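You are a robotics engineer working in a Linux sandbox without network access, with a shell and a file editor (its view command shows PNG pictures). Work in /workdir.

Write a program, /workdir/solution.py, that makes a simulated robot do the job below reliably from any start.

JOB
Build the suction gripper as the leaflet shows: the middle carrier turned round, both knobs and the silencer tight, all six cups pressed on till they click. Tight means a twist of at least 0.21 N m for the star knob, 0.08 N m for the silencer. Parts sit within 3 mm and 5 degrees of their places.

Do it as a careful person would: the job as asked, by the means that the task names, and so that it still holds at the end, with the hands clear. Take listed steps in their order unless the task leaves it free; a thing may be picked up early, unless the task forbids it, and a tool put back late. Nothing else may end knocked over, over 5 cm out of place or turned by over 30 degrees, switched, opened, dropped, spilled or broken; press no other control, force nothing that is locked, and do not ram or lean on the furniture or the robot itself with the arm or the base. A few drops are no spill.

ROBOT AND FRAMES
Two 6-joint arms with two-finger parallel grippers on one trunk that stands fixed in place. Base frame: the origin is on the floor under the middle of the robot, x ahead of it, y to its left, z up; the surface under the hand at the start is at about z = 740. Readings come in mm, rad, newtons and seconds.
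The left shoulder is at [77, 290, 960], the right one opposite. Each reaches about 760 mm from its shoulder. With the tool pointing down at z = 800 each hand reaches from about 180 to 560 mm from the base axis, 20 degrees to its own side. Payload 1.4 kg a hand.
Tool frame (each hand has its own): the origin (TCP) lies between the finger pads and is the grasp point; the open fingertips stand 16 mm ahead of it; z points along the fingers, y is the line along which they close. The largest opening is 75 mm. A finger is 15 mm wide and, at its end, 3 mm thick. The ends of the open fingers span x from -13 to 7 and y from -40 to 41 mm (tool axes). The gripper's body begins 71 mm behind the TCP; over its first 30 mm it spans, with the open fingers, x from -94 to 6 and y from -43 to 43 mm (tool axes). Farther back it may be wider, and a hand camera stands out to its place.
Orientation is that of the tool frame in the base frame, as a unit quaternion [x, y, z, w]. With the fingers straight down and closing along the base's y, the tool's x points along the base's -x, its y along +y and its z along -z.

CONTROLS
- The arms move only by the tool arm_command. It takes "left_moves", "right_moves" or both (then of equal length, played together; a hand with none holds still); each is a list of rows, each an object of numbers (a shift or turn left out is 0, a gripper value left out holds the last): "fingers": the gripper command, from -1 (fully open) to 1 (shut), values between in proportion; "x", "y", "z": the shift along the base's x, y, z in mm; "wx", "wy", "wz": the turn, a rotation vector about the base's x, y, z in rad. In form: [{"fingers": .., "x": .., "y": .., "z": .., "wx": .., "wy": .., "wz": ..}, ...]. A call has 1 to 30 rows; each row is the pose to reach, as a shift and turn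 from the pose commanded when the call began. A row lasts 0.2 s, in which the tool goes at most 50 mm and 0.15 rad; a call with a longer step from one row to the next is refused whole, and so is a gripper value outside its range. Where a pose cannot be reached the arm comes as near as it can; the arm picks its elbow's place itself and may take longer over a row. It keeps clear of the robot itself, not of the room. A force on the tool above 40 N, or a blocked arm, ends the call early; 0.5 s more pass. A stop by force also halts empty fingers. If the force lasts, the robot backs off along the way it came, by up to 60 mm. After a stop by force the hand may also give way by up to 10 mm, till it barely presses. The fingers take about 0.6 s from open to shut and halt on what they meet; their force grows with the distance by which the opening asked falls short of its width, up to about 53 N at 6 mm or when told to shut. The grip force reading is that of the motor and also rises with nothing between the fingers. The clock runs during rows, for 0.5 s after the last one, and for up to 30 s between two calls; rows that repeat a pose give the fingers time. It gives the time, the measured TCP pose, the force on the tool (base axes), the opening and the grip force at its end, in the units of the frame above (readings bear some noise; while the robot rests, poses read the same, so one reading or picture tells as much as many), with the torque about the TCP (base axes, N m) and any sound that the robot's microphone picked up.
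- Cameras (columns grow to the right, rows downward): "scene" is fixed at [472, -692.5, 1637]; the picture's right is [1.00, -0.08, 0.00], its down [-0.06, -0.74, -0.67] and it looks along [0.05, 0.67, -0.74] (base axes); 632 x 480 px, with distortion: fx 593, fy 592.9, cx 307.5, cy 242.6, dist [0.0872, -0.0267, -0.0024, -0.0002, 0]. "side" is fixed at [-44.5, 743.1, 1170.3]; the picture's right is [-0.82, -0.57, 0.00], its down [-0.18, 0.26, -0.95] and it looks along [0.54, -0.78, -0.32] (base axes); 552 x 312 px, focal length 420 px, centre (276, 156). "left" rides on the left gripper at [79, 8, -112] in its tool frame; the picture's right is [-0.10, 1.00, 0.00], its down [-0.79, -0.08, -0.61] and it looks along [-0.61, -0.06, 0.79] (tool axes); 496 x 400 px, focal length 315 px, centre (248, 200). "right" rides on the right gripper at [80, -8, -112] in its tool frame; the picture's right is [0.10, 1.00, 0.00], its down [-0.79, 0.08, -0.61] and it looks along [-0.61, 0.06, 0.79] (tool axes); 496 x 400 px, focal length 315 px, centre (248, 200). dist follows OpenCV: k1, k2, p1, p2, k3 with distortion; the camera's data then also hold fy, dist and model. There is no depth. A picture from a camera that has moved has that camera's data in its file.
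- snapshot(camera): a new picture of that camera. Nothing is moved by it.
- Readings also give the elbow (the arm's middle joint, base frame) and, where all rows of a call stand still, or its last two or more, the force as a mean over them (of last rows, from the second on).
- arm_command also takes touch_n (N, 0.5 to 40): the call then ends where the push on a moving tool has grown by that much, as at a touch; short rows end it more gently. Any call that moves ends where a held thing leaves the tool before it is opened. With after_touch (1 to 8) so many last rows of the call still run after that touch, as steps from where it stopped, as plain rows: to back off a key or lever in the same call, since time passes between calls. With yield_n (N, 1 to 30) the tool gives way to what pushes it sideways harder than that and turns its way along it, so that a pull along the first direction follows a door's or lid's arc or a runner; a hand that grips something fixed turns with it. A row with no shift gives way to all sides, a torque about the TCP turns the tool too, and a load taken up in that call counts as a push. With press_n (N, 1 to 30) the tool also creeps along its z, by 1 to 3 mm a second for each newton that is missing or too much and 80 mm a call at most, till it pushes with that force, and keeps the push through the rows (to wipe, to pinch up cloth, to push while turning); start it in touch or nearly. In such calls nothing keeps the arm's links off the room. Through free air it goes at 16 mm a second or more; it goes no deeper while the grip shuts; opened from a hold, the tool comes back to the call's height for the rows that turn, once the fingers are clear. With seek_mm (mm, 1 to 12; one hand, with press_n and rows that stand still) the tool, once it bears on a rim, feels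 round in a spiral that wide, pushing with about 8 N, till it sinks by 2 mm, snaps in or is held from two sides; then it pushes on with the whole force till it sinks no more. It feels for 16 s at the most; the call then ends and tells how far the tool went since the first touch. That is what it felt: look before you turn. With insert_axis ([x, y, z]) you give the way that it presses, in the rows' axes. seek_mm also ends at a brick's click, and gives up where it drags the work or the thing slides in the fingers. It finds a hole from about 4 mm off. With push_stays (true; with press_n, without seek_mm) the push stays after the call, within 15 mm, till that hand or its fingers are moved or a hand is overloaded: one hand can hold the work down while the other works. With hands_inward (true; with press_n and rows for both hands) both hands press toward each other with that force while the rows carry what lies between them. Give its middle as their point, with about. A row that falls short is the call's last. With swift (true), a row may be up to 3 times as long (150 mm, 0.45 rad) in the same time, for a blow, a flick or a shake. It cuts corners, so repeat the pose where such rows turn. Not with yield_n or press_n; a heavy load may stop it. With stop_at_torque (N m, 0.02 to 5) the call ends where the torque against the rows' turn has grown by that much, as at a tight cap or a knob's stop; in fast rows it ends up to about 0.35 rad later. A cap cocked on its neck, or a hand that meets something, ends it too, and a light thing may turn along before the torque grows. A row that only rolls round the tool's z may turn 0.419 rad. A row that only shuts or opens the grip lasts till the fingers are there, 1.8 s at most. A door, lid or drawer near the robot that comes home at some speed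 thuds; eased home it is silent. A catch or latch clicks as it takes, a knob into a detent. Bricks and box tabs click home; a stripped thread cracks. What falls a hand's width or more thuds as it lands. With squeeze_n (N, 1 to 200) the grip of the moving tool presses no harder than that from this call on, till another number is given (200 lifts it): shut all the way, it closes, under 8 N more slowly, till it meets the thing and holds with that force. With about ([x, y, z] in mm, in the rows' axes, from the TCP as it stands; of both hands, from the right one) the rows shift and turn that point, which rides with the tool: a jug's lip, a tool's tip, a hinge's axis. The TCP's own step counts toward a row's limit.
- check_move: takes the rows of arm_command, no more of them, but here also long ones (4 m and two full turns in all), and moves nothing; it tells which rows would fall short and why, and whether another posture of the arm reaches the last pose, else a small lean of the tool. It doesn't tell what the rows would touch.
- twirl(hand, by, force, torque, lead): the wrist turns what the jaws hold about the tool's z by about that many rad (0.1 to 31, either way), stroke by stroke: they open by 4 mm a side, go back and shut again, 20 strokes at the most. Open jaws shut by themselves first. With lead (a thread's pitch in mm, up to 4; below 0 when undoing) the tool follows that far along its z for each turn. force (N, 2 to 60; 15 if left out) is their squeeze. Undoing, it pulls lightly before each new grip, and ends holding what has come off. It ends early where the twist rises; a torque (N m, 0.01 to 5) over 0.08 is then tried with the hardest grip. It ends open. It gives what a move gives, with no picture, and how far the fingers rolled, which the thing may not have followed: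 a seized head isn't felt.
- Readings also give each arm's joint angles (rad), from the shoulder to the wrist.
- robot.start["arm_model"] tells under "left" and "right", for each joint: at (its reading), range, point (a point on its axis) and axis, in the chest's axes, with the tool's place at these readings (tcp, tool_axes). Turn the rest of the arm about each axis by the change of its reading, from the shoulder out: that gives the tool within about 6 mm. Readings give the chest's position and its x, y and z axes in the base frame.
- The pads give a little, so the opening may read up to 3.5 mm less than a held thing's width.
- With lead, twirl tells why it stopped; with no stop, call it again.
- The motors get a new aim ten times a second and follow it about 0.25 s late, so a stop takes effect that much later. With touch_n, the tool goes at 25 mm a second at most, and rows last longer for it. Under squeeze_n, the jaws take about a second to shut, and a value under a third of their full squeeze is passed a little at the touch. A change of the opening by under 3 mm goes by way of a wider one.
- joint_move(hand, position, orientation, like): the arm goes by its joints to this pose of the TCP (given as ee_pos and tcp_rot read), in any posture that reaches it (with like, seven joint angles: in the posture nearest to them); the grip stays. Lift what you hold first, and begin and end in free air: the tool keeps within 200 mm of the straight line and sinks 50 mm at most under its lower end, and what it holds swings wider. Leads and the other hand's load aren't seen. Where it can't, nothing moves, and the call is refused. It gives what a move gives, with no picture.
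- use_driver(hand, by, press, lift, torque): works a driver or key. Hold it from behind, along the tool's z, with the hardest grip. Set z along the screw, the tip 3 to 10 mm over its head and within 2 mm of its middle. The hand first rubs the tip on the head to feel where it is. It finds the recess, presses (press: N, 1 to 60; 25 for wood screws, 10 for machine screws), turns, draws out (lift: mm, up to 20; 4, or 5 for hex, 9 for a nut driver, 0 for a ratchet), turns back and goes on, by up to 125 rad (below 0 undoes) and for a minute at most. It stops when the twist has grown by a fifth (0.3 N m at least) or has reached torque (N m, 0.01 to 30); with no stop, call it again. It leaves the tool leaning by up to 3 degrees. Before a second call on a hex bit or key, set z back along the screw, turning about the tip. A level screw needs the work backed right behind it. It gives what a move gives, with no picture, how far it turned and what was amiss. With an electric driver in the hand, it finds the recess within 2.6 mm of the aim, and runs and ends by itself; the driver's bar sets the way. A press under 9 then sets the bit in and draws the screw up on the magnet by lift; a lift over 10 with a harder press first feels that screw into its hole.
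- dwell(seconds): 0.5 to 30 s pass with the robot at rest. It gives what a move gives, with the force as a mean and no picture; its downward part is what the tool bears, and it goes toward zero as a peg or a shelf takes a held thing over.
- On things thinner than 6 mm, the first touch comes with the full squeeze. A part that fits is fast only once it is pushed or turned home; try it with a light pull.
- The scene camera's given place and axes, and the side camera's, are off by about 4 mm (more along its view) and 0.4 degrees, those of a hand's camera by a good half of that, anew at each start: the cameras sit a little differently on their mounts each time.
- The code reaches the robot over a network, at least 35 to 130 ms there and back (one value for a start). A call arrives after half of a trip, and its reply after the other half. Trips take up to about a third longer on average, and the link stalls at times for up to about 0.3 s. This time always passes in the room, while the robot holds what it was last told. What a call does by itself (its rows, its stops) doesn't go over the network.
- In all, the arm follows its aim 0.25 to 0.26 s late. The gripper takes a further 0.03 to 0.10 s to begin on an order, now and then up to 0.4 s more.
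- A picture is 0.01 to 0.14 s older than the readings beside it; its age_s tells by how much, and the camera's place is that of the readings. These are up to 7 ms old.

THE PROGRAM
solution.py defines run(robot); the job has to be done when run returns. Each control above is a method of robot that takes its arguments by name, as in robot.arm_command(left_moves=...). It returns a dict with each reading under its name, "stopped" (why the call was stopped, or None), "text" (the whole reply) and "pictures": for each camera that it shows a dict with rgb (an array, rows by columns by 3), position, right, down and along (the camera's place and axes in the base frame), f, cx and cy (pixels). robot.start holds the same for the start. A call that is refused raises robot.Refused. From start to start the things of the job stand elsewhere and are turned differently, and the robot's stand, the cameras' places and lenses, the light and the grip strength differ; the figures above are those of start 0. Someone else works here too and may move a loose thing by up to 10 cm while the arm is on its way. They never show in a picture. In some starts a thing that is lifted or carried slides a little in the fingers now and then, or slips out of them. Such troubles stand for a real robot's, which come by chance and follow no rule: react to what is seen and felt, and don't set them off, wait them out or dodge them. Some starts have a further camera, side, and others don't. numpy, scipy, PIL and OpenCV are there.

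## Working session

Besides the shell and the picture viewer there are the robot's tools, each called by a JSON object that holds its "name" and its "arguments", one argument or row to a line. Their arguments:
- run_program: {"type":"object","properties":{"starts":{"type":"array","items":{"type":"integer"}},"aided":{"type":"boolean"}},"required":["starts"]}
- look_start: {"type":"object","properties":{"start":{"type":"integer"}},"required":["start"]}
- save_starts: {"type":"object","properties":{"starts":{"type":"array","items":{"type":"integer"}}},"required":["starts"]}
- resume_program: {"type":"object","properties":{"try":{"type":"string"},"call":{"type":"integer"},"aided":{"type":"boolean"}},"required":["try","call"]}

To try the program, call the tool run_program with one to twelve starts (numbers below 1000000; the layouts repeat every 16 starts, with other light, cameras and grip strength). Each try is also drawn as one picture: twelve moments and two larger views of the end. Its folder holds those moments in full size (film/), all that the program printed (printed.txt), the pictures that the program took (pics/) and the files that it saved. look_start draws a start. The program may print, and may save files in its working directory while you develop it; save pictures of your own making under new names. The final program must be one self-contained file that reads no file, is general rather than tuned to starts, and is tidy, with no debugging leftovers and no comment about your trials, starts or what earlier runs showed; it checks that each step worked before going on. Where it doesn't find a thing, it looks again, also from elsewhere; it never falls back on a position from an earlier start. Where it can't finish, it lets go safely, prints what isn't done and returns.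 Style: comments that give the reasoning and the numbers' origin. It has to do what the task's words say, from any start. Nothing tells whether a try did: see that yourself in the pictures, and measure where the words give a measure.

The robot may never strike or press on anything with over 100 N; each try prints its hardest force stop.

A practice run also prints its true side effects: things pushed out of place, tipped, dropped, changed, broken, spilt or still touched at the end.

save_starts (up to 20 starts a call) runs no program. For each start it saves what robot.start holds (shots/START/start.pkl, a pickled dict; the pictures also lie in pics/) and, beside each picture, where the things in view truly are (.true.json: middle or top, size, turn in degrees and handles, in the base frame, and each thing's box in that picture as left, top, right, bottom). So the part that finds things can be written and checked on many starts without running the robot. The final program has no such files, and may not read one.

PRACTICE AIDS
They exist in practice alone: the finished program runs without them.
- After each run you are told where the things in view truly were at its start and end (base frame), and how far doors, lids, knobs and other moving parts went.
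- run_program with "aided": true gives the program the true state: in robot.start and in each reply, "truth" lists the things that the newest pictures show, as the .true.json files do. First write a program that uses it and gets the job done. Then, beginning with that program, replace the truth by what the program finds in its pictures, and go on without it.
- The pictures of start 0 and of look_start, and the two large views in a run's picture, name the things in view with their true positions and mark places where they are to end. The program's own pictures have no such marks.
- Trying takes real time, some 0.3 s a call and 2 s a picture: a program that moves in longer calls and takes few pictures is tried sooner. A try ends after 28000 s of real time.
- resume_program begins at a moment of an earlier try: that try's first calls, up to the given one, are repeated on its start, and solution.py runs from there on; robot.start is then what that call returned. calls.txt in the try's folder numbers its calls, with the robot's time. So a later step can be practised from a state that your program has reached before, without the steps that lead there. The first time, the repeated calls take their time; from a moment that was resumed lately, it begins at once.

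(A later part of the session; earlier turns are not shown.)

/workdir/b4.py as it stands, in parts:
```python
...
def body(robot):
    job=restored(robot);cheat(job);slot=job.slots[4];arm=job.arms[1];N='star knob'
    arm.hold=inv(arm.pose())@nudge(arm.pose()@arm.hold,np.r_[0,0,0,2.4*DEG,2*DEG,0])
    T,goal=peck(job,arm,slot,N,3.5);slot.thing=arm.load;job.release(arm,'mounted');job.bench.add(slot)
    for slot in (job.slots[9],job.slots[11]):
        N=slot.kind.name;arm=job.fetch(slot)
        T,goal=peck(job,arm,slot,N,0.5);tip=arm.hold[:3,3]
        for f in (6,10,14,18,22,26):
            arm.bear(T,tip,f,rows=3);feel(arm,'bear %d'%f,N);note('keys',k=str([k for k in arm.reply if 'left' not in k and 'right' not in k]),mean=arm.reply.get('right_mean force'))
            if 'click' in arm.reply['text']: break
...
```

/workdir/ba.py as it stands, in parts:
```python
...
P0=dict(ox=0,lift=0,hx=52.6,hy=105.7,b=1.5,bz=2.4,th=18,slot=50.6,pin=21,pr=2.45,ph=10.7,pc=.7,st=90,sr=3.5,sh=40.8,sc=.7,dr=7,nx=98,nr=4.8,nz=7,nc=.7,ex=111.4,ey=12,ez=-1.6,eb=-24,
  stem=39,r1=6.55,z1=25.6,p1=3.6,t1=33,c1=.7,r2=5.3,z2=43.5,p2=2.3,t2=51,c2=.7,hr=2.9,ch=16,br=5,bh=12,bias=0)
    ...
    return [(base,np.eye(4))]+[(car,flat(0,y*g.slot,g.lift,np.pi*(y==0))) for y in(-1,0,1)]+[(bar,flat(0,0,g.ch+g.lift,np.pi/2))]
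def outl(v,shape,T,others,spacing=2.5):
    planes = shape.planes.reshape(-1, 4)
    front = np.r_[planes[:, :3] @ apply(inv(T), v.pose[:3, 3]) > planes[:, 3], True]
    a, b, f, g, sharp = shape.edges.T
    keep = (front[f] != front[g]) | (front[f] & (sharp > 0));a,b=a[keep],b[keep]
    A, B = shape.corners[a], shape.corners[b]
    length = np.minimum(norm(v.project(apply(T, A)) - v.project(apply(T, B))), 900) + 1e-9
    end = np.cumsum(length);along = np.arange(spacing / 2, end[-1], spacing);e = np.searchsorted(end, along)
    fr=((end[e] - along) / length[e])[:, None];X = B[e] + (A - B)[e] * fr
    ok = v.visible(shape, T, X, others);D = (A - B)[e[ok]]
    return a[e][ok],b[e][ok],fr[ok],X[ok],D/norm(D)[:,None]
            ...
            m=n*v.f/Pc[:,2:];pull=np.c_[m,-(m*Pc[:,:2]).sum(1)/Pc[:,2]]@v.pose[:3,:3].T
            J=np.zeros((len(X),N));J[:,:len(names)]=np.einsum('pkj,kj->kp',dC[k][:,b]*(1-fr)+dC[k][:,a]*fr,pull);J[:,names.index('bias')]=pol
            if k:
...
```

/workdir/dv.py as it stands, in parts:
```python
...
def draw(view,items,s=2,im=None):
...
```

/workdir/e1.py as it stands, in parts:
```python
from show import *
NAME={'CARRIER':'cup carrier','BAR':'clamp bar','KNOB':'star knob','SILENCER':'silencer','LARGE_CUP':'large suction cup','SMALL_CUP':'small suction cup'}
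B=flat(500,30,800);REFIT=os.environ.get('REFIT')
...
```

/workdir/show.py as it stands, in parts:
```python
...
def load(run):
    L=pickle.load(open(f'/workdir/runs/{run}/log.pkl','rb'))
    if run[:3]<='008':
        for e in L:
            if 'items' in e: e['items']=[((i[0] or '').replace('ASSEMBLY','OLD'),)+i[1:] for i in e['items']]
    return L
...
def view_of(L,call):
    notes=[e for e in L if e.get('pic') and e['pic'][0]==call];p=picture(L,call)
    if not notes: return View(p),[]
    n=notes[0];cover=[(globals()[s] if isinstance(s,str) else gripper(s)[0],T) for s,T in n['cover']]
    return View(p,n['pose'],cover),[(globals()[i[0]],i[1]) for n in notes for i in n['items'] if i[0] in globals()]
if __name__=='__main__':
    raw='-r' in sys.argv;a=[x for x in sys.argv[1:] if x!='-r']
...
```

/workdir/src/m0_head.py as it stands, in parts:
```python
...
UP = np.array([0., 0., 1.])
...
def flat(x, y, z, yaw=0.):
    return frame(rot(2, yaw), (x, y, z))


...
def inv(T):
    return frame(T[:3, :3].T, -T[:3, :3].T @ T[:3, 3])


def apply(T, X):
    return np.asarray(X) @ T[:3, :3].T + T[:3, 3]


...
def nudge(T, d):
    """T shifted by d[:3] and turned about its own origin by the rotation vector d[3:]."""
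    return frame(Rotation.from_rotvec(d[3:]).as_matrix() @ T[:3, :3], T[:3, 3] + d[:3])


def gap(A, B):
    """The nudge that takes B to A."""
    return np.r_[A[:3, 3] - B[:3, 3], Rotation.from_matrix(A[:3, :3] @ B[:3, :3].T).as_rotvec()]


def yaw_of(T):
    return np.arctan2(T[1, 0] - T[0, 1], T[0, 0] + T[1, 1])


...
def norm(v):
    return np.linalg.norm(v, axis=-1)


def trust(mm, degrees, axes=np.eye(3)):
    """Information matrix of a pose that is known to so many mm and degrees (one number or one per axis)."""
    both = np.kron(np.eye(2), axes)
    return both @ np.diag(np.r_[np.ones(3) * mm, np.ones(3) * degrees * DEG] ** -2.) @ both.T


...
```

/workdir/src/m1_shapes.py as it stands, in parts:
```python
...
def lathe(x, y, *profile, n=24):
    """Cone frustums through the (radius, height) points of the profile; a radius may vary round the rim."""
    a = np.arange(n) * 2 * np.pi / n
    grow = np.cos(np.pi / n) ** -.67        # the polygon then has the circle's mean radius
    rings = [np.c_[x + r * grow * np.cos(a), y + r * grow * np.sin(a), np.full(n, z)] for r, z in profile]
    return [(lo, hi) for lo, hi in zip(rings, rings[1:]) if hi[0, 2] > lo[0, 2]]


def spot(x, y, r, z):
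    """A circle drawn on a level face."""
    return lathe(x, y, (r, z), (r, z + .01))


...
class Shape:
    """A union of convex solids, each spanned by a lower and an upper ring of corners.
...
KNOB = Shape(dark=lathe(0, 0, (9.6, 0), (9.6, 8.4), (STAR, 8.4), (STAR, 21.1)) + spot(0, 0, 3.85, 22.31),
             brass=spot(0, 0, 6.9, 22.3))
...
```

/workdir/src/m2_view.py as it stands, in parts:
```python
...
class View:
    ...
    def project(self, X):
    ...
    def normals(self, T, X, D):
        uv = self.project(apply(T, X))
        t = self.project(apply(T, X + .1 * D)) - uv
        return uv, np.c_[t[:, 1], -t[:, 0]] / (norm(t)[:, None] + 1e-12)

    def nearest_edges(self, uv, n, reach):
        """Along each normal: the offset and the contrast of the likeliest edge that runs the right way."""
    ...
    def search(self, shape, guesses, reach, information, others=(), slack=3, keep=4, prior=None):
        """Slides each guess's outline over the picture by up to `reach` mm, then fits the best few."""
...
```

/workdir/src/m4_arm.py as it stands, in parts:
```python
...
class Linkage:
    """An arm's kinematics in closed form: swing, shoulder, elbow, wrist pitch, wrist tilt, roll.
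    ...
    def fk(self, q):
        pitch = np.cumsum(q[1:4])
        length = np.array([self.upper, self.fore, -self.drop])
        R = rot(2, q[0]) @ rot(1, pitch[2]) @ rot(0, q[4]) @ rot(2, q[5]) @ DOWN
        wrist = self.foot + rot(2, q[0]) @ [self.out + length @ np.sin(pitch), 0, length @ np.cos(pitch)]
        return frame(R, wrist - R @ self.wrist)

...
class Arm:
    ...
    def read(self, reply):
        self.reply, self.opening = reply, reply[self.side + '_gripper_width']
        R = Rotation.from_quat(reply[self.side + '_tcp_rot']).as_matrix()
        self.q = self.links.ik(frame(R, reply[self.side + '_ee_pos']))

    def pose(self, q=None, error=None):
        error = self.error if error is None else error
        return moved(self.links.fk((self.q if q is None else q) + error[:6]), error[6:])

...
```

View /workdir/v/a.png

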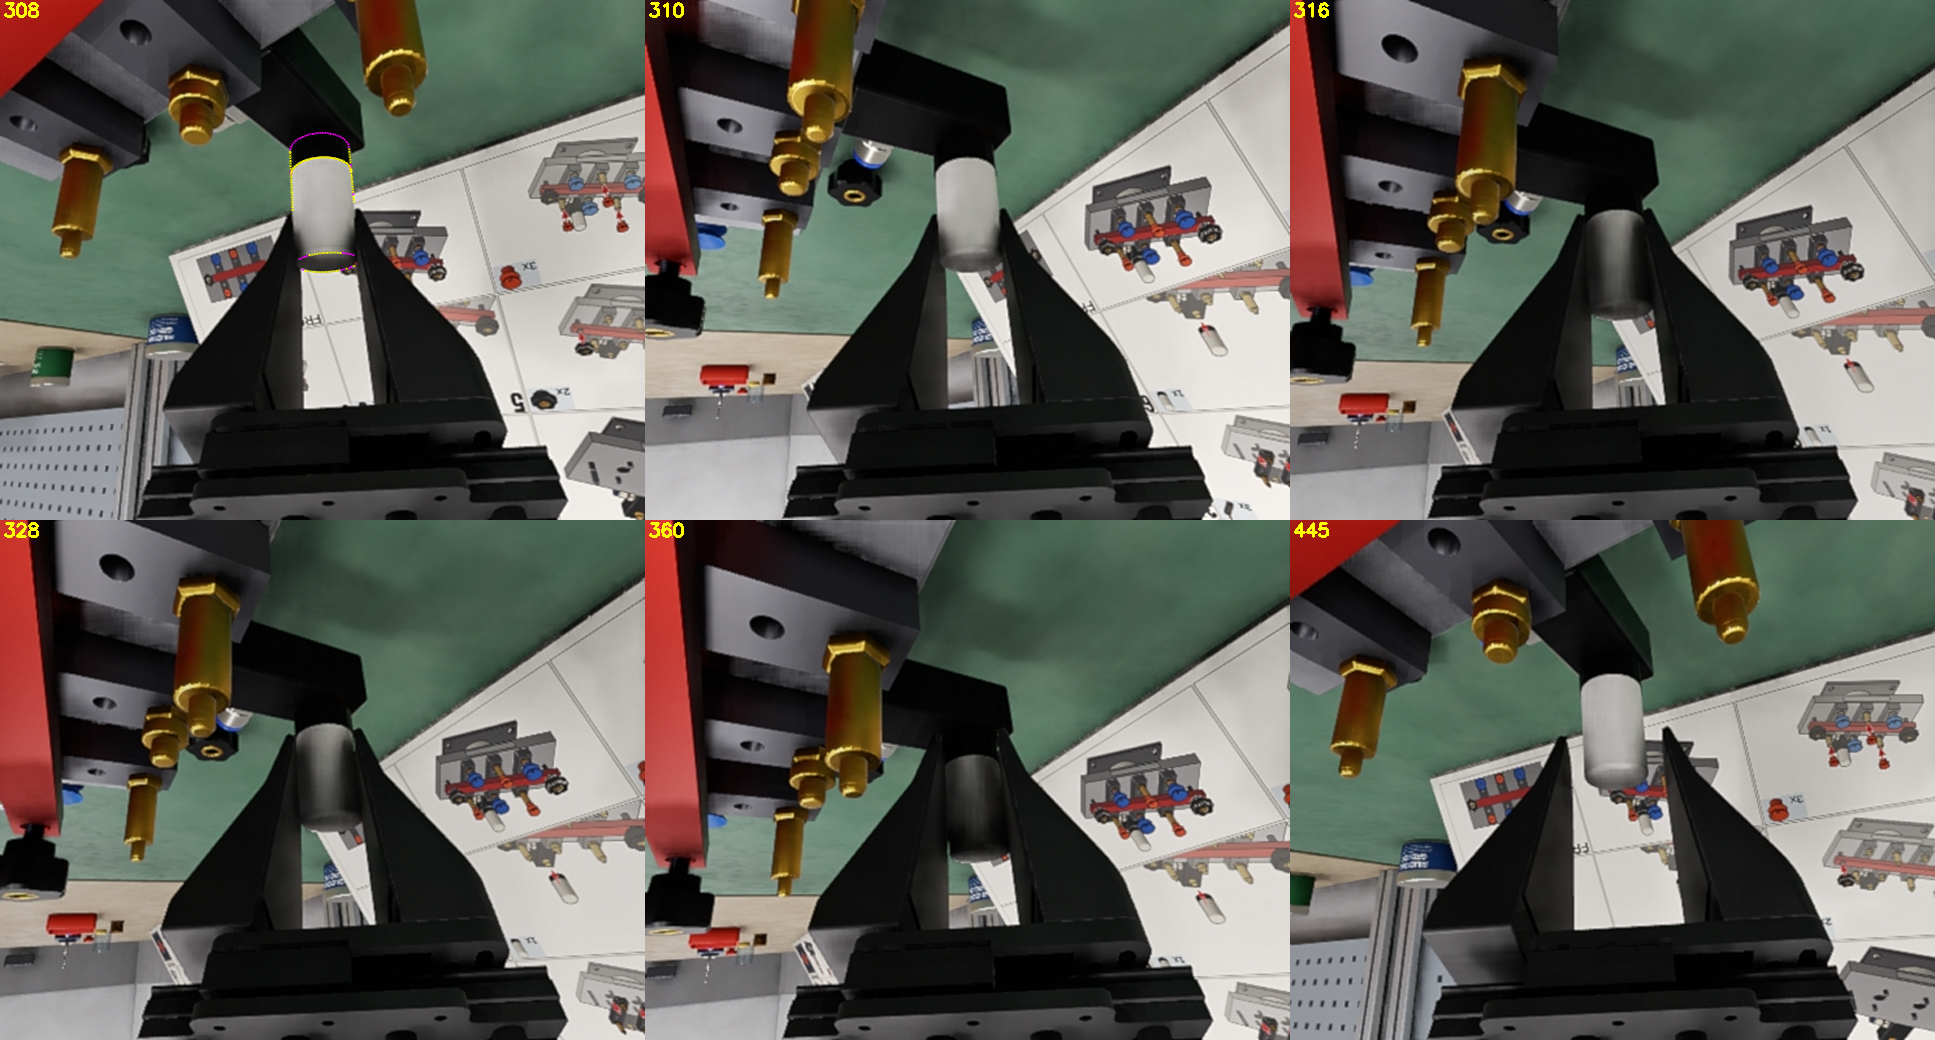

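```bash
cd /workdir; export OMP_NUM_THREADS=1; cat > q4.py <<'E'
from show import *
np.set_printoptions(precision=0)
rows=[];still=[]
for run in sys.argv[1:]:
    L=load(run);st=L[0]['reply'];K={s:Linkage(st,s) for s in('left','right')} if 'arm_model' in st else K
    last={}
    for e in L:
        if e['tag']=='follow' and e['free']:
            k=K[e['side']];rows.append((e['q'][2],run,e['call'],e['side'][0],(e['at']-e['q'])*1e3,gap(k.fk(e['at']),k.fk(e['q']))[:3],e['path'][0][2],e['n']))
        if e['tag']=='play':
            c=[x for x in L if x['tag']=='call' and x['call']==e['call']][0];m=c['kw'][e['side']+'_moves'];k=K[e['side']]
            if max(abs(r[a]) for r in m for a in 'xyz')<1e-6 and e['side'] in last:
                still.append((e['q'][2],run,e['call'],m[0].get('fingers'),(e['q']-last[e['side']])*1e3,gap(k.fk(e['q']),k.fk(last[e['side']]))[:3]))
            last[e['side']]=e['q']
rows.sort(key=lambda r:r[0])
for lo,hi in((0,.35),(.35,.5),(.5,.65),(.65,.8),(.8,1.1),(1.1,3)):
    R=[r for r in rows if lo<=r[0]<hi]
    if R: print(lo,hi,len(R),'joint rms',np.sqrt(np.mean([r[4]**2 for r in R],0)),'mm rms',np.round(np.sqrt(np.mean([r[5]**2 for r in R],0)),1).tolist())
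for r in rows:
    if r[0]<.6 and not(r[1].startswith('014') and r[2]>335): print('%.2f from %.2f n%d'%(r[0],r[6],r[7]),*r[1:6])
print('still')
for r in sorted(still,key=lambda r:r[0]):
    if norm(r[5])>3 and not(r[1].startswith('014') and r[2]>335): print('%.2f'%r[0],*r[1:])
E
python3 q4.py 008_start0 008_start2 008_start9 013_start9 014_start9 | head -90
```

```text
0 0.35 19 joint rms [ 3. 27. 57. 55.  7.  4.] mm rms [6.5, 4.3, 8.0]
0.35 0.5 3 joint rms [ 1. 22. 49. 32.  2.  3.] mm rms [1.8, 0.2, 2.9]
0.5 0.65 7 joint rms [ 3. 10. 15. 13.  6.  4.] mm rms [1.9, 1.7, 3.4]
0.65 0.8 64 joint rms [ 2.  5. 10.  8.  4.  3.] mm rms [1.6, 1.0, 3.2]
0.8 1.1 39 joint rms [ 4.  8.  7. 24.  8.  4.] mm rms [4.7, 2.5, 3.8]
1.1 3 120 joint rms [ 5.  7.  8. 15.  9.  5.] mm rms [3.1, 1.5, 3.5]
0.25 from 1.62 n22 008_start0 13 r [   2.  112. -232.  235.    8.    1.] [-21. -12.   7.]
0.26 from 0.43 n9 014_start9 325 l [ 1. 17. 23. 20.  4. -6.] [ -8.   7. -20.]
0.27 from 0.43 n9 014_start9 331 l [ 4.  2. 15. 10.  3. -6.] [-3.  6. -7.]
0.28 from 0.43 n9 014_start9 313 l [-0. 17.  1. 22. 11.  1.] [ -5.   5. -12.]
0.32 from 0.43 n9 014_start9 319 l [  3.  15. -39.  17.   2.   1.] [3. 1. 3.]
0.43 from 1.67 n18 008_start9 13 r [ -0.  32. -67.  45.  -1.  -4.] [1. 0. 2.]
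0.43 from 1.68 n18 008_start2 13 r [ -0.  21. -46.  31.  -2.  -3.] [ 0. -0.  2.]
0.55 from 0.62 n7 014_start9 295 l [-1. -1. 11. 11.  3. -0.] [-4.  2. -5.]
still
0.26 014_start9 320 1.0 [ -3.  32. -57.  29.  -6.   9.] [ 0. -4. -2.]
0.26 014_start9 332 1.0 [-7. 44. -3. 40. -7.  4.] [-14.   2. -28.]
0.26 014_start9 326 1.0 [-4. 40.  6. 32. -5.  5.] [-12.   3. -28.]
0.28 014_start9 314 1.0 [-5. 39. -3. 19. -3.  7.] [ -8.   1. -24.]
0.44 014_start9 324 0.09333333333333338 [-2. -1. 20. -1.  6.  1.] [-4.  2. -6.]
0.55 014_start9 318 0.09333333333333338 [ 1. -4. 27. -8.  3. -0.] [-3.  3. -6.]
0.67 014_start9 330 0.09333333333333338 [ 1. -2. 41. -9. 19. -1.] [ -6.   7. -12.]
0.71 008_start9 171 1.0 [ 0.  1. -8. -5. -1.  1.] [ 3. -0.  3.]
0.74 014_start9 335 0.09333333333333338 [ -2. -10.  28. -20.  18.  -6.] [-0.  2. -2.]
```

```bash
cd /workdir; export OMP_NUM_THREADS=1; cat >> q4.py <<'E'
print('outliers')
for r in sorted(rows,key=lambda r:(r[1],r[2])):
    if r[0]>=.6 and norm(r[5])>6: print('%.2f from %.2f n%d'%(r[0],r[6],r[7]),*r[1:6])
E
python3 q4.py 008_start0 008_start2 008_start9 013_start9 014_start9 | sed -n '/outliers/,$p'; grep -n "grip\|plan  side" runs/008_start*/lines.txt | cut -c1-200
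```

```text
outliers
1.55 from 0.29 n20 008_start0 16 r [-38.   7. -39.  97. -56.  39.] [-22. -10.  12.]
1.67 from 1.64 n16 008_start0 29 l [  3. -10. -19.  14.   6.  -1.] [3. 1. 8.]
0.92 from 0.90 n8 008_start0 53 l [-1.  5.  5.  6.  1.  4.] [-3.  2. -5.]
0.98 from 0.99 n8 008_start0 104 l [ 3. -1. 18. -3. -6.  4.] [-3.  3. -5.]
0.77 from 1.38 n15 008_start0 113 l [ 1. -8. -8.  7.  5. -3.] [2. 1. 6.]
0.71 from 0.76 n4 008_start0 145 l [-2.  8. 11. -5.  4.  1.] [-2.  0. -7.]
0.77 from 0.72 n4 008_start0 146 l [ -0.  -8. -24.  27.   1.  -2.] [ 1. -0. 10.]
0.70 from 0.79 n8 008_start0 159 l [ -3.   8.  16. -14.   3.  -2.] [-2. -0. -8.]
1.13 from 1.53 n13 008_start0 187 r [-10. -53. -20. 119.  73. -10.] [-16.   3.  25.]
1.05 from 1.11 n4 008_start0 189 r [-17. -33.  -2. 101.  38.   2.] [-17.  -7.  13.]
1.00 from 1.03 n3 008_start0 191 r [-17. -20.   7. 102.  23.  -0.] [-21. -10.   4.]
0.73 from 2.13 n23 008_start2 35 l [ 2. -7. -9.  6. -0. -3.] [ 2. -0.  6.]
1.28 from 1.26 n8 008_start2 154 l [-2.  9.  5.  3.  4.  1.] [-3.  1. -6.]
1.34 from 1.36 n22 008_start9 9 r [ 2.  6.  9.  7.  4. -1.] [-4. -2. -6.]
1.82 from 1.88 n8 008_start9 64 l [-7.  8. 10. -2. -1.  7.] [-5.  0. -5.]
0.94 from 0.93 n5 008_start9 76 l [  2.  -5. -10. -10.   3.   2.] [ 6. -2.  6.]
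1.35 from 1.33 n8 008_start9 165 l [-3.  6.  9. -0.  6. -0.] [-3.  1. -6.]
0.70 from 0.71 n6 008_start9 172 l [ -0. -12. -15.  -1.   1.   3.] [ 6. -1. 12.]
0.91 from 0.96 n8 008_start9 185 l [ 1. 11. -0.  8.  1. -1.] [-2.  2. -6.]
0.82 from 0.75 n7 013_start9 197 r [  2.   2. -20.   5.  -2.   5.] [3. 3. 5.]
runs/008_start0/lines.txt:47:30 plan  side=left at=[452.3 231.4] lean=25.00 tilt=0.00 spot=False
runs/008_start0/lines.txt:50:36 grip  width=21.60 force=52.90 miss=[ 2.4 -1.3  0.6  0.1 -0.5  0. ]
runs/008_start0/lines.txt:67:53 plan  side=left at=[410.  332.9] lean=20.00 tilt=0.00 spot=[410. 320.]
runs/008_start0/lines.txt:70:59 grip  width=21.80 force=52.80 miss=[ 4.2  1.6  0.7 -0.1 -0.9  0.2]
runs/008_start0/lines.txt:75:67 plan  side=left at=[406.1 319. ] lean=20.00 tilt=0.00 spot=False
runs/008_start0/lines.txt:78:74 grip  width=21.70 force=53.10 miss=[ 0.3 -0.5 -0.7 -0.  -0.1  0.3]
runs/008_start0/lines.txt:100:104 plan  side=left at=[489.8 159.5] lean=5.00 tilt=-21.00 spot=False
runs/008_start0/lines.txt:103:110 grip  width=23.40 force=53.10 miss=[ 2.9  0.2  5.4 -0.1 -0.2  0.3]
runs/008_start0/lines.txt:135:159 plan  side=left at=[540.5 319.2] lean=15.00 tilt=0.00 spot=False
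runs/008_start0/lines.txt:138:165 grip  width=17.50 force=53.20 miss=[ 1.  -0.5 -0.2 -0.  -0.1  0.2]
runs/008_start0/lines.txt:155:185 plan  side=right at=[ 542.1 -179.8] lean=20.00 tilt=0.00 spot=False
runs/008_start0/lines.txt:158:192 grip  width=0.10 force=40.80 miss=[20.8 10.2 -3.   0.1 -5.2  0.3]
runs/008_start2/lines.txt:34:26 plan  side=left at=[386.3 267.6] lean=25.00 tilt=0.00 spot=False
runs/008_start2/lines.txt:37:32 grip  width=21.60 force=57.70 miss=[ 0.5 -0.8 -0.5 -0.1  0.1 -0.3]
runs/008_start2/lines.txt:84:99 plan  side=left at=[378.4 164.2] lean=20.00 tilt=0.00 spot=False
runs/008_start2/lines.txt:87:105 grip  width=21.70 force=58.00 miss=[ 2.9 -0.3  0.8 -0.1 -0.5  0.3]
runs/008_start2/lines.txt:104:119 plan  side=left at=[471.  343.4] lean=25.00 tilt=0.00 spot=False
runs/008_start2/lines.txt:107:125 grip  width=21.70 force=58.30 miss=[ 1.9 -0.7  1.5 -0.1 -0.7 -0. ]
runs/008_start2/lines.txt:134:154 plan  side=left at=[577.8 274.4] lean=15.00 tilt=0.00 spot=False
runs/008_start9/lines.txt:34:26 plan  side=left at=[418.3 284.9] lean=25.00 tilt=0.00 spot=False
runs/008_start9/lines.txt:37:32 grip  width=21.50 force=51.50 miss=[ 1.1  0.5 -0.9  0.1  0.1  0. ]
runs/008_start9/lines.txt:54:50 plan  side=left at=[358.2 172. ] lean=20.00 tilt=0.00 spot=[370. 160.]
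runs/008_start9/lines.txt:57:56 grip  width=21.70 force=51.20 miss=[ 2.2 -1.1  0.5 -0.3 -0.4  0.2]
runs/008_start9/lines.txt:62:64 plan  side=left at=[368.9 160.6] lean=20.00 tilt=0.00 spot=False
runs/008_start9/lines.txt:65:71 grip  width=21.50 force=50.80 miss=[-0.8 -0.9 -1.4 -0.1  0.  -0.1]
runs/008_start9/lines.txt:82:84 plan  side=left at=[520.2 211.8] lean=25.00 tilt=0.00 spot=False
runs/008_start9/lines.txt:85:90 grip  width=21.50 force=50.70 miss=[ 3.3 -1.6  1.6 -0.  -0.4  0. ]
runs/008_start9/lines.txt:137:165 plan  side=left at=[665. 215.] lean=25.00 tilt=14.00 spot=False
runs/008_start9/lines.txt:140:171 grip  width=17.30 force=51.10 miss=[ 6.1 -0.3  7.6 -0.  -1.   0.3]
runs/008_start9/lines.txt:157:185 plan  side=right at=[ 586.3 -217. ] lean=20.00 tilt=0.00 spot=False
runs/008_start9/lines.txt:160:192 grip  width=28.40 force=51.70 miss=[ 2.1  0.5 -1.3 -0.1 -0.7  0.1]
```

```bash
cd /workdir; export OMP_NUM_THREADS=1; cat > z2.py <<'E'
from show import *
# z2.py scale half gamma run:call ... : zooms on the first fitted item
s,h,g=int(sys.argv[1]),int(sys.argv[2]),float(sys.argv[3]);cols=[];Ls={}
for a in sys.argv[4:]:
    run,c=a.split(':');L=Ls.setdefault(run,None) or load(run);Ls[run]=L;v,items=view_of(L,int(c));sh,T=items[0]
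    if os.environ.get('REFIT'): T=v.search(sh,[T],4.,trust(3,(1,1,10)),slack=1).pose
    u,w=np.clip(v.project(apply(T,sh.middle)),h,v.size-h).astype(int)
    raw=cv2.resize((255*(v.rgb[:,:,::-1]/255)**g).astype(np.uint8),None,fx=s,fy=s,interpolation=cv2.INTER_CUBIC)
    im=draw(v,[(sh,T,[])],s,raw.copy())
    cols.append(np.vstack([x[(w-h)*s:(w+h)*s,(u-h)*s:(u+h)*s][::-1,::-1] for x in(raw,im)]))
cv2.imwrite('v/a.png',np.hstack(cols))
E
python3 z2.py 4 60 .7 014_start9:196 014_start9:219 014_start9:247 014_start9:294
```

```text
Traceback (most recent call last):
  File "/workdir/z2.py", line 5, in <module>
    run,c=a.split(':');L=Ls.setdefault(run,None) or load(run);Ls[run]=L;v,items=view_of(L,int(c));sh,T=items[0]
                                                                                ~~~~~~~^^^^^^^^^^
  File "/workdir/show.py", line 16, in view_of
    notes=[e for e in L if e.get('pic') and e['pic'][0]==call];p=picture(L,call)
                                                                 ~~~~~~~^^^^^^^^
  File "/workdir/show.py", line 13, in picture
    e=[e for e in L if e['tag']=='call' and e['call']==call][0];c,p=list(e['reply']['pictures'].items())[0]
                                                                    ~~~~~~~~~~~~~~~~~~~~~~~~~~~~~~~~~~~~^^^
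IndexError: list index out of range
```

View /workdir/v/a.png

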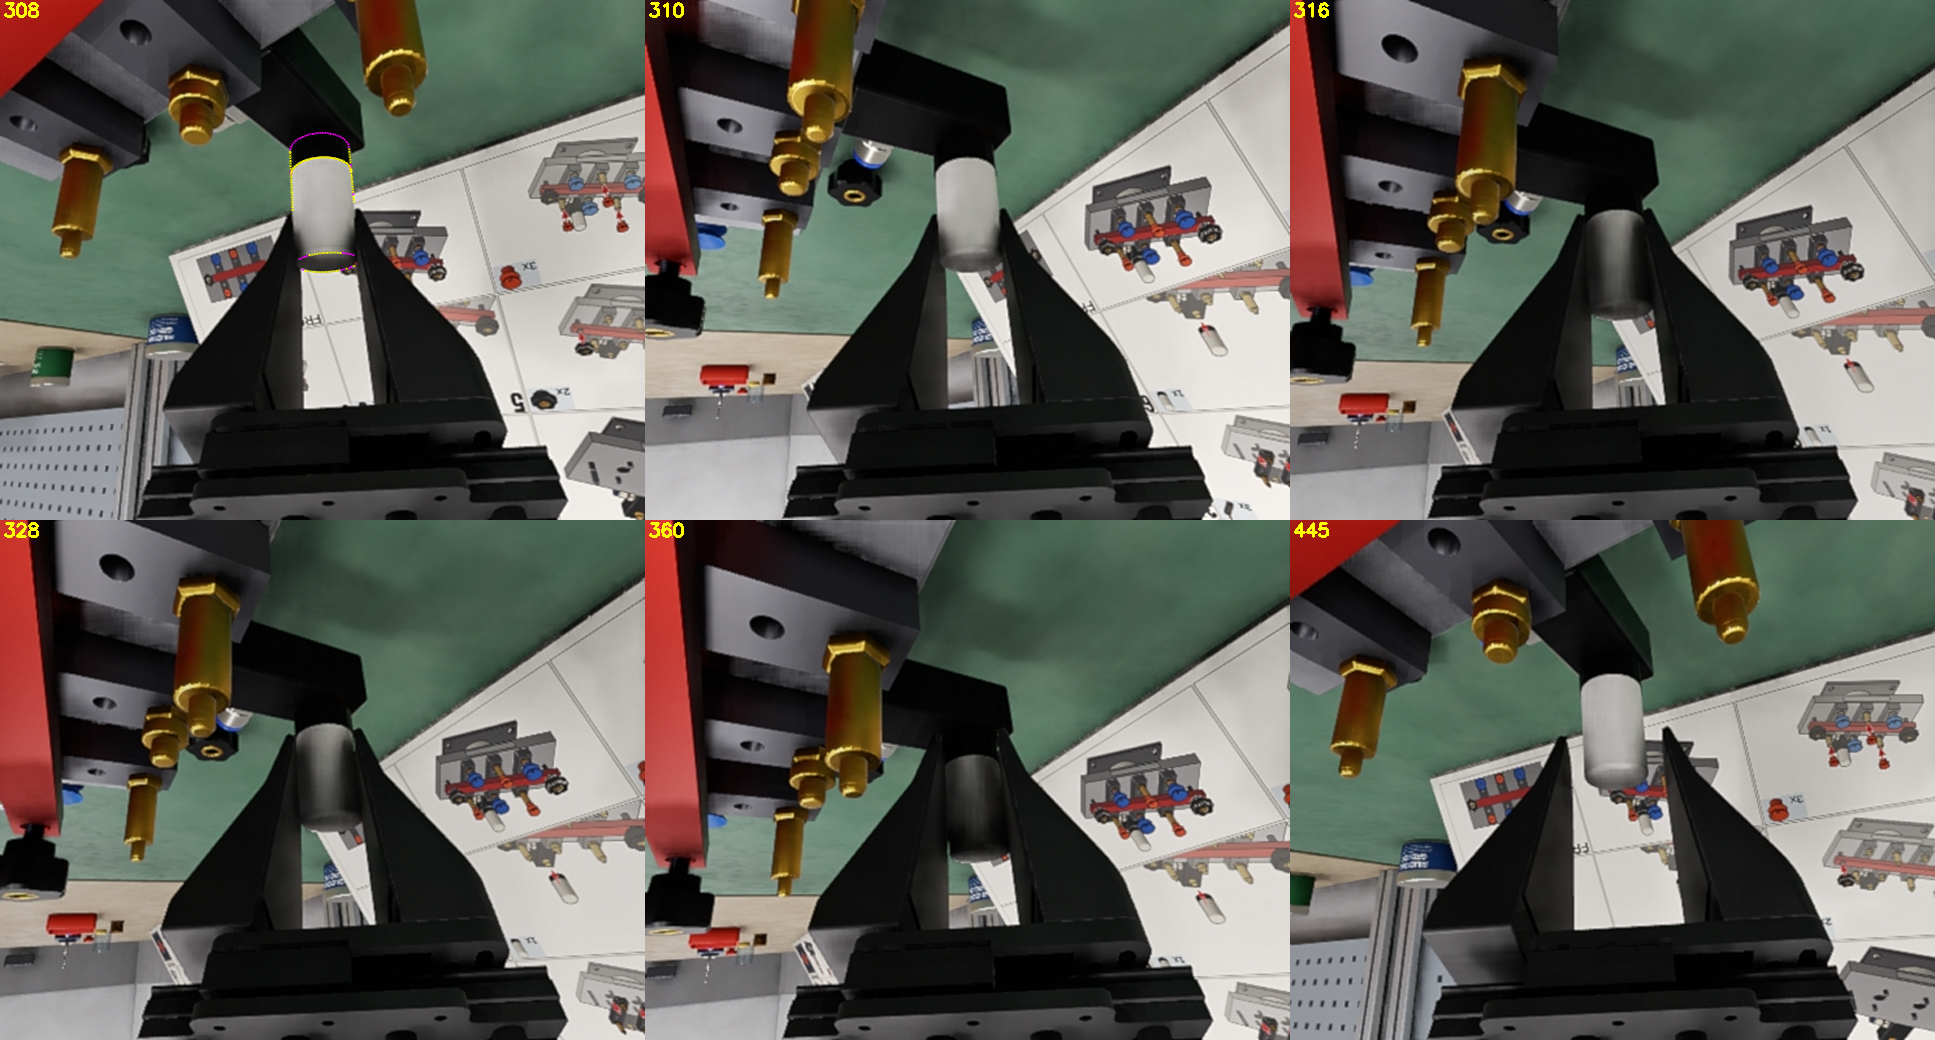

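```bash
cd /workdir; export OMP_NUM_THREADS=1; python3 z2.py 4 60 .7 013_start9:196 014_start9:219 014_start9:247 014_start9:294
```

```text
(no output)
```

View /workdir/v/a.png

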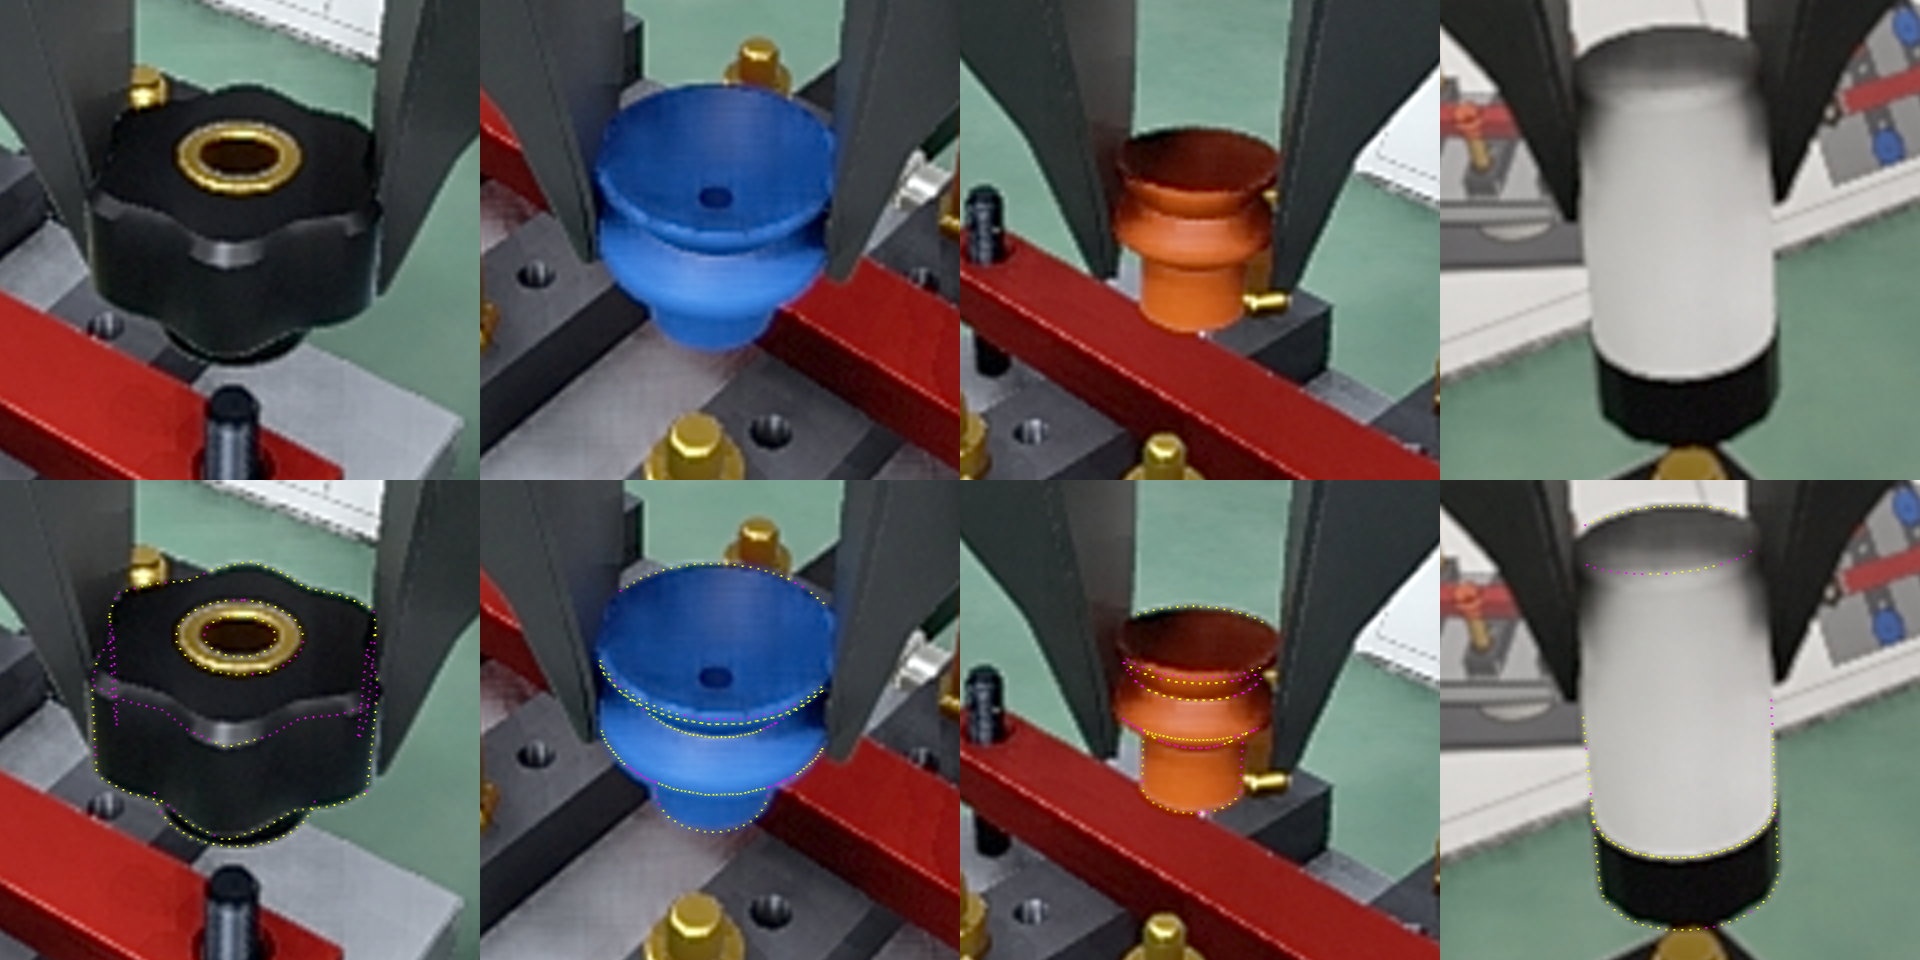

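```bash
cd /workdir; export OMP_NUM_THREADS=1; cat > pf.py <<'E'
"""pf.py KIND runs... : fits a round part's model to in-hand pictures, with the true places"""
from show import *
TB=flat(500,30,800)
def knob(g):
    star=np.tile([g.R,g.Rm,g.Rv,g.Rm],6)
    return Shape(dark=lathe(0,0,(g.r0,0),(g.r0,g.h0),(star,g.h0),(star,g.top-g.cz))+spot(0,0,g.rh,g.bt+.01),bevel=lathe(0,0,(star,g.top-g.cz),(star-g.c,g.top)),brass=spot(0,0,g.rb,g.bt))
def sil(g): return Shape(dark=lathe(0,0,(g.r0,0),(g.r0,g.h0)),pale=lathe(0,0,(g.r,g.h0),(g.r,g.top-g.cz)),bevel=lathe(0,0,(g.r,g.top-g.cz),(g.r-g.c,g.top)))
def cup(g): return Shape(blue=lathe(0,0,(g.r0,0),(g.r0,g.h0),(g.r1,g.h1),(g.r2,g.h2),(g.r3,g.top-g.lip),(g.r3,g.top)))
M=dict(KNOB=(knob,'star knob',11.15,dict(R=17,Rm=15.4,Rv=13.8,r0=9.6,h0=8.4,top=22,cz=1.5,c=1.5,rh=3.85,rb=6.9,bt=22.3)),
 SILENCER=(sil,'silencer',22.5,dict(r0=11.2,h0=10,r=11,top=45,cz=1.5,c=1.5)),
 LARGE_CUP=(cup,'large suction cup',12,dict(r0=6.75,h0=10,r1=13.35,h1=13,r2=9.35,h2=17.55,r3=13.5,top=24,lip=.7)),
 SMALL_CUP=(cup,'small suction cup',9.5,dict(r0=5.7,h0=8.45,r1=9.3,h1=11.5,r2=7.4,h2=15.3,r3=9.3,top=19,lip=.7)))
src=open('ba.py').read();exec(src[src.index('def outl'):src.index("if __name__")])
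def gather(name,runs,tilt=1):
    out=[]
    for run in runs:
        L=load(run);calls={e['call']:e for e in L if e['tag']=='call'}
        for e in L:
            if e['tag']!='in hand' or e['items'][0][0]!=name: continue
            b=[x for x in L if x['tag']=='base' and x['call']==e['call']]
            if not b or b[0]['items'][0][2]<.6: continue
            C=TB@inv(b[0]['items'][0][1]);v,_=view_of(L,e['call']);v.pose=C@v.pose;v.cover=[(s,C@T) for s,T in v.cover];T=C@e['items'][0][1]
            tr=[t for t in calls[e['call']]['reply'].get('truth',[]) if t['name']==M[name][1]]
            if not tr: continue
            t=min(tr,key=lambda t:norm(T[:3,3]-t['centre']))
            if t['tilt']<=tilt: out.append([run,e['call'],v,flat(*(np.array(t['centre'])-UP*M[name][2]),yaw_of(T)),T,t])
    return out
if __name__=='__main__':
    name=sys.argv[1];mk,_,mid,P0=M[name];data=gather(name,sys.argv[2:],int(os.environ.get('TILT',1)));print(len(data),'pictures')
    make=lambda p:mk(type('G',(),p));p=dict(P0);names=list(p);S=make(p);I=trust(.4,(.8,.8,10))
    for d in data: d[4]=d[2].search(S,[d[3]],2.,I,slack=1,prior=d[3]).pose
    for it,reach in enumerate([3,2,2,2]+[1.5]*10):
        S=make(p);dC=np.array([(make({**p,n:p[n]+.01}).corners-S.corners)*100 for n in names]);H=np.zeros((len(p),)*2);g=np.zeros(len(p));back=[];tot=cnt=0
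        for run,call,v,P,T,t in data:
            a,b,fr,X,D=outl(v,S,T,[],1.5);uv,n=v.normals(T,X,D);o,c=v.nearest_edges(uv,n,reach);W=apply(T,X);Pc=apply(inv(v.pose),W)
            m=n*v.f/Pc[:,2:];pull=np.c_[m,-(m*Pc[:,:2]).sum(1)/Pc[:,2]]@v.pose[:3,:3].T
            J=np.einsum('pkj,kj->kp',dC[:,b]*(1-fr)+dC[:,a]*fr,pull@T[:3,:3]);K=np.c_[pull,np.cross(W-T[:3,3],pull)];w=c/(c+15)/(1+(o/(.3*reach))**2)/.36
            A=np.linalg.inv(K.T@(K*w[:,None])+I);Bm=K.T@(J*w[:,None]);gc=K.T@(w*o)+I@gap(P,T)
            H+=J.T@(J*w[:,None])-Bm.T@A@Bm;g+=J.T@(w*o)-Bm.T@A@gc;back.append((A,Bm,gc));tot+=((c>0)&(abs(o)<.5)).sum();cnt+=len(o)
        pri=np.array([{'top':.15,'bt':.15}.get(n,.4) for n in names])**-2.
        d=np.linalg.solve(H+np.diag(pri),g-pri*np.array([p[n]-P0[n] for n in names]))
        for i,n in enumerate(names): p[n]=max(.1,p[n]+d[i])
        for x,(A,Bm,gc) in zip(data,back): x[4]=nudge(x[4],A@(gc-Bm@d))
        if it in(0,7,13): print(it,'%.3f'%(tot/cnt),' '.join('%s=%.2f'%kv for kv in p.items()),flush=True)
    S=make(p)
    for run,call,v,P,T,t in data:
        ray=(T[:3,3]-v.pose[:3,3])/norm(T[:3,3]-v.pose[:3,3]);r=[]
        for sh in(globals()[name],S):
            f=v.search(sh,[P],3.,trust(5,(.5,.5,10)),slack=1);e=f.pose[:3,3]-P[:3,3];r.append('%s along %.1f share %.2f'%(e,e@ray,f.share))
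        if os.environ.get('V'): print(run,call,*r,sep=' | ')
E
for k in KNOB SILENCER LARGE_CUP SMALL_CUP; do V=1 TILT=2 python3 pf.py $k 009_start9 011_start9 012_start9 013_start9 014_start9; done
```

```text
10 pictures
0 0.433 R=16.79 Rm=15.50 Rv=13.82 r0=9.02 h0=9.16 top=22.20 cz=1.04 c=1.33 rh=3.89 rb=6.56 bt=22.59
7 0.711 R=16.68 Rm=15.54 Rv=14.07 r0=8.62 h0=9.33 top=22.06 cz=0.99 c=1.37 rh=3.89 rb=6.53 bt=22.55
13 0.707 R=16.69 Rm=15.57 Rv=14.08 r0=8.60 h0=9.36 top=22.06 cz=0.99 c=1.37 rh=3.89 rb=6.53 bt=22.56
009_start9 | 207 | [ 2.6  0.8 -1.4] along 2.9 share 0.72 | [ 0.3 -0.7  0.3] along -0.3 share 0.81
009_start9 | 209 | [ 2.5  0.7 -0.7] along 2.2 share 0.66 | [ 0.6 -0.2  0.8] along -0.2 share 0.78
009_start9 | 214 | [ 2.8 -1.2 -1. ] along 2.9 share 0.68 | [ 0.7 -0.1  0.5] along 0.1 share 0.80
009_start9 | 216 | [ 2.4 -1.2 -0.8] along 2.5 share 0.69 | [ 0.7 -0.1  0.5] along 0.1 share 0.79
011_start9 | 204 | [ 2.7  0.9 -0.8] along 2.6 share 0.70 | [ 0.6 -0.2  0.8] along -0.3 share 0.82
011_start9 | 208 | [ 3.2 -0.  -1. ] along 3.0 share 0.69 | [0.7 0.  0.6] along 0.0 share 0.79
012_start9 | 208 | [ 2.6  0.7 -0.6] along 2.3 share 0.69 | [ 0.6 -0.2  0.8] along -0.2 share 0.81
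012_start9 | 212 | [ 2.9 -1.  -1.2] along 3.1 share 0.68 | [ 0.6 -0.1  0.5] along 0.1 share 0.76
013_start9 | 204 | [ 2.7  0.9 -0.8] along 2.6 share 0.68 | [ 0.6 -0.2  0.8] along -0.2 share 0.80
014_start9 | 206 | [ 2.4  0.7 -0.6] along 2.2 share 0.67 | [ 0.5 -0.3  0.9] along -0.4 share 0.83
2 pictures
0 0.687 r0=11.04 h0=9.82 r=10.95 top=44.76 cz=1.51 c=1.71
7 0.689 r0=10.97 h0=9.82 r=10.94 top=44.82 cz=1.34 c=1.88
13 0.700 r0=10.95 h0=9.81 r=10.94 top=44.82 cz=1.28 c=1.91
014_start9 | 294 | [ 2.9 -1.8 -2. ] along 3.9 share 0.80 | [ 0.3 -0.2  0.3] along 0.1 share 0.80
014_start9 | 308 | [ 2.5 -1.7 -2.9] along 4.2 share 0.66 | [-0.2 -0.1 -0.8] along 0.3 share 0.70
4 pictures
0 0.667 r0=7.05 h0=10.00 r1=13.51 h1=13.09 r2=9.31 h2=17.79 r3=13.61 top=23.92 lip=0.16
7 0.816 r0=7.02 h0=10.00 r1=13.54 h1=13.17 r2=9.28 h2=17.84 r3=13.67 top=23.94 lip=0.10
13 0.820 r0=7.03 h0=10.00 r1=13.53 h1=13.15 r2=9.29 h2=17.83 r3=13.68 top=23.93 lip=0.10
014_start9 | 219 | [0.1 0.2 1.4] along -0.9 share 0.81 | [0.7 0.8 0.8] along 0.1 share 0.89
014_start9 | 221 | [-0.9  0.1  1.2] along -1.3 share 0.84 | [-0.1  0.7  0.4] along -0.0 share 0.92
014_start9 | 225 | [-1.  -0.6  1.2] along -1.7 share 0.85 | [-0.2  0.   0.5] along -0.5 share 0.95
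014_start9 | 233 | [-0.8 -0.5  1. ] along -1.4 share 0.86 | [-0.1  0.1  0.4] along -0.3 share 0.95
3 pictures
0 0.460 r0=5.91 h0=8.61 r1=9.63 h1=11.24 r2=6.92 h2=14.89 r3=9.00 top=18.93 lip=0.96
7 0.723 r0=6.04 h0=8.93 r1=9.73 h1=11.07 r2=7.24 h2=14.84 r3=8.76 top=18.89 lip=1.29
13 0.724 r0=6.04 h0=8.93 r1=9.75 h1=11.08 r2=7.27 h2=14.85 r3=8.77 top=18.88 lip=1.29
014_start9 | 247 | [-0.2  0.6 -0.1] along 0.3 share 0.55 | [-0.   0.5  0.2] along 0.2 share 0.74
014_start9 | 249 | [-0.2  0.5 -0.2] along 0.3 share 0.54 | [ 0.1  0.8 -0. ] along 0.5 share 0.77
014_start9 | 265 | [-2.1 -1.9  0.9] along -2.9 share 0.63 | [ 0.2  0.2 -0.1] along 0.3 share 0.74
```

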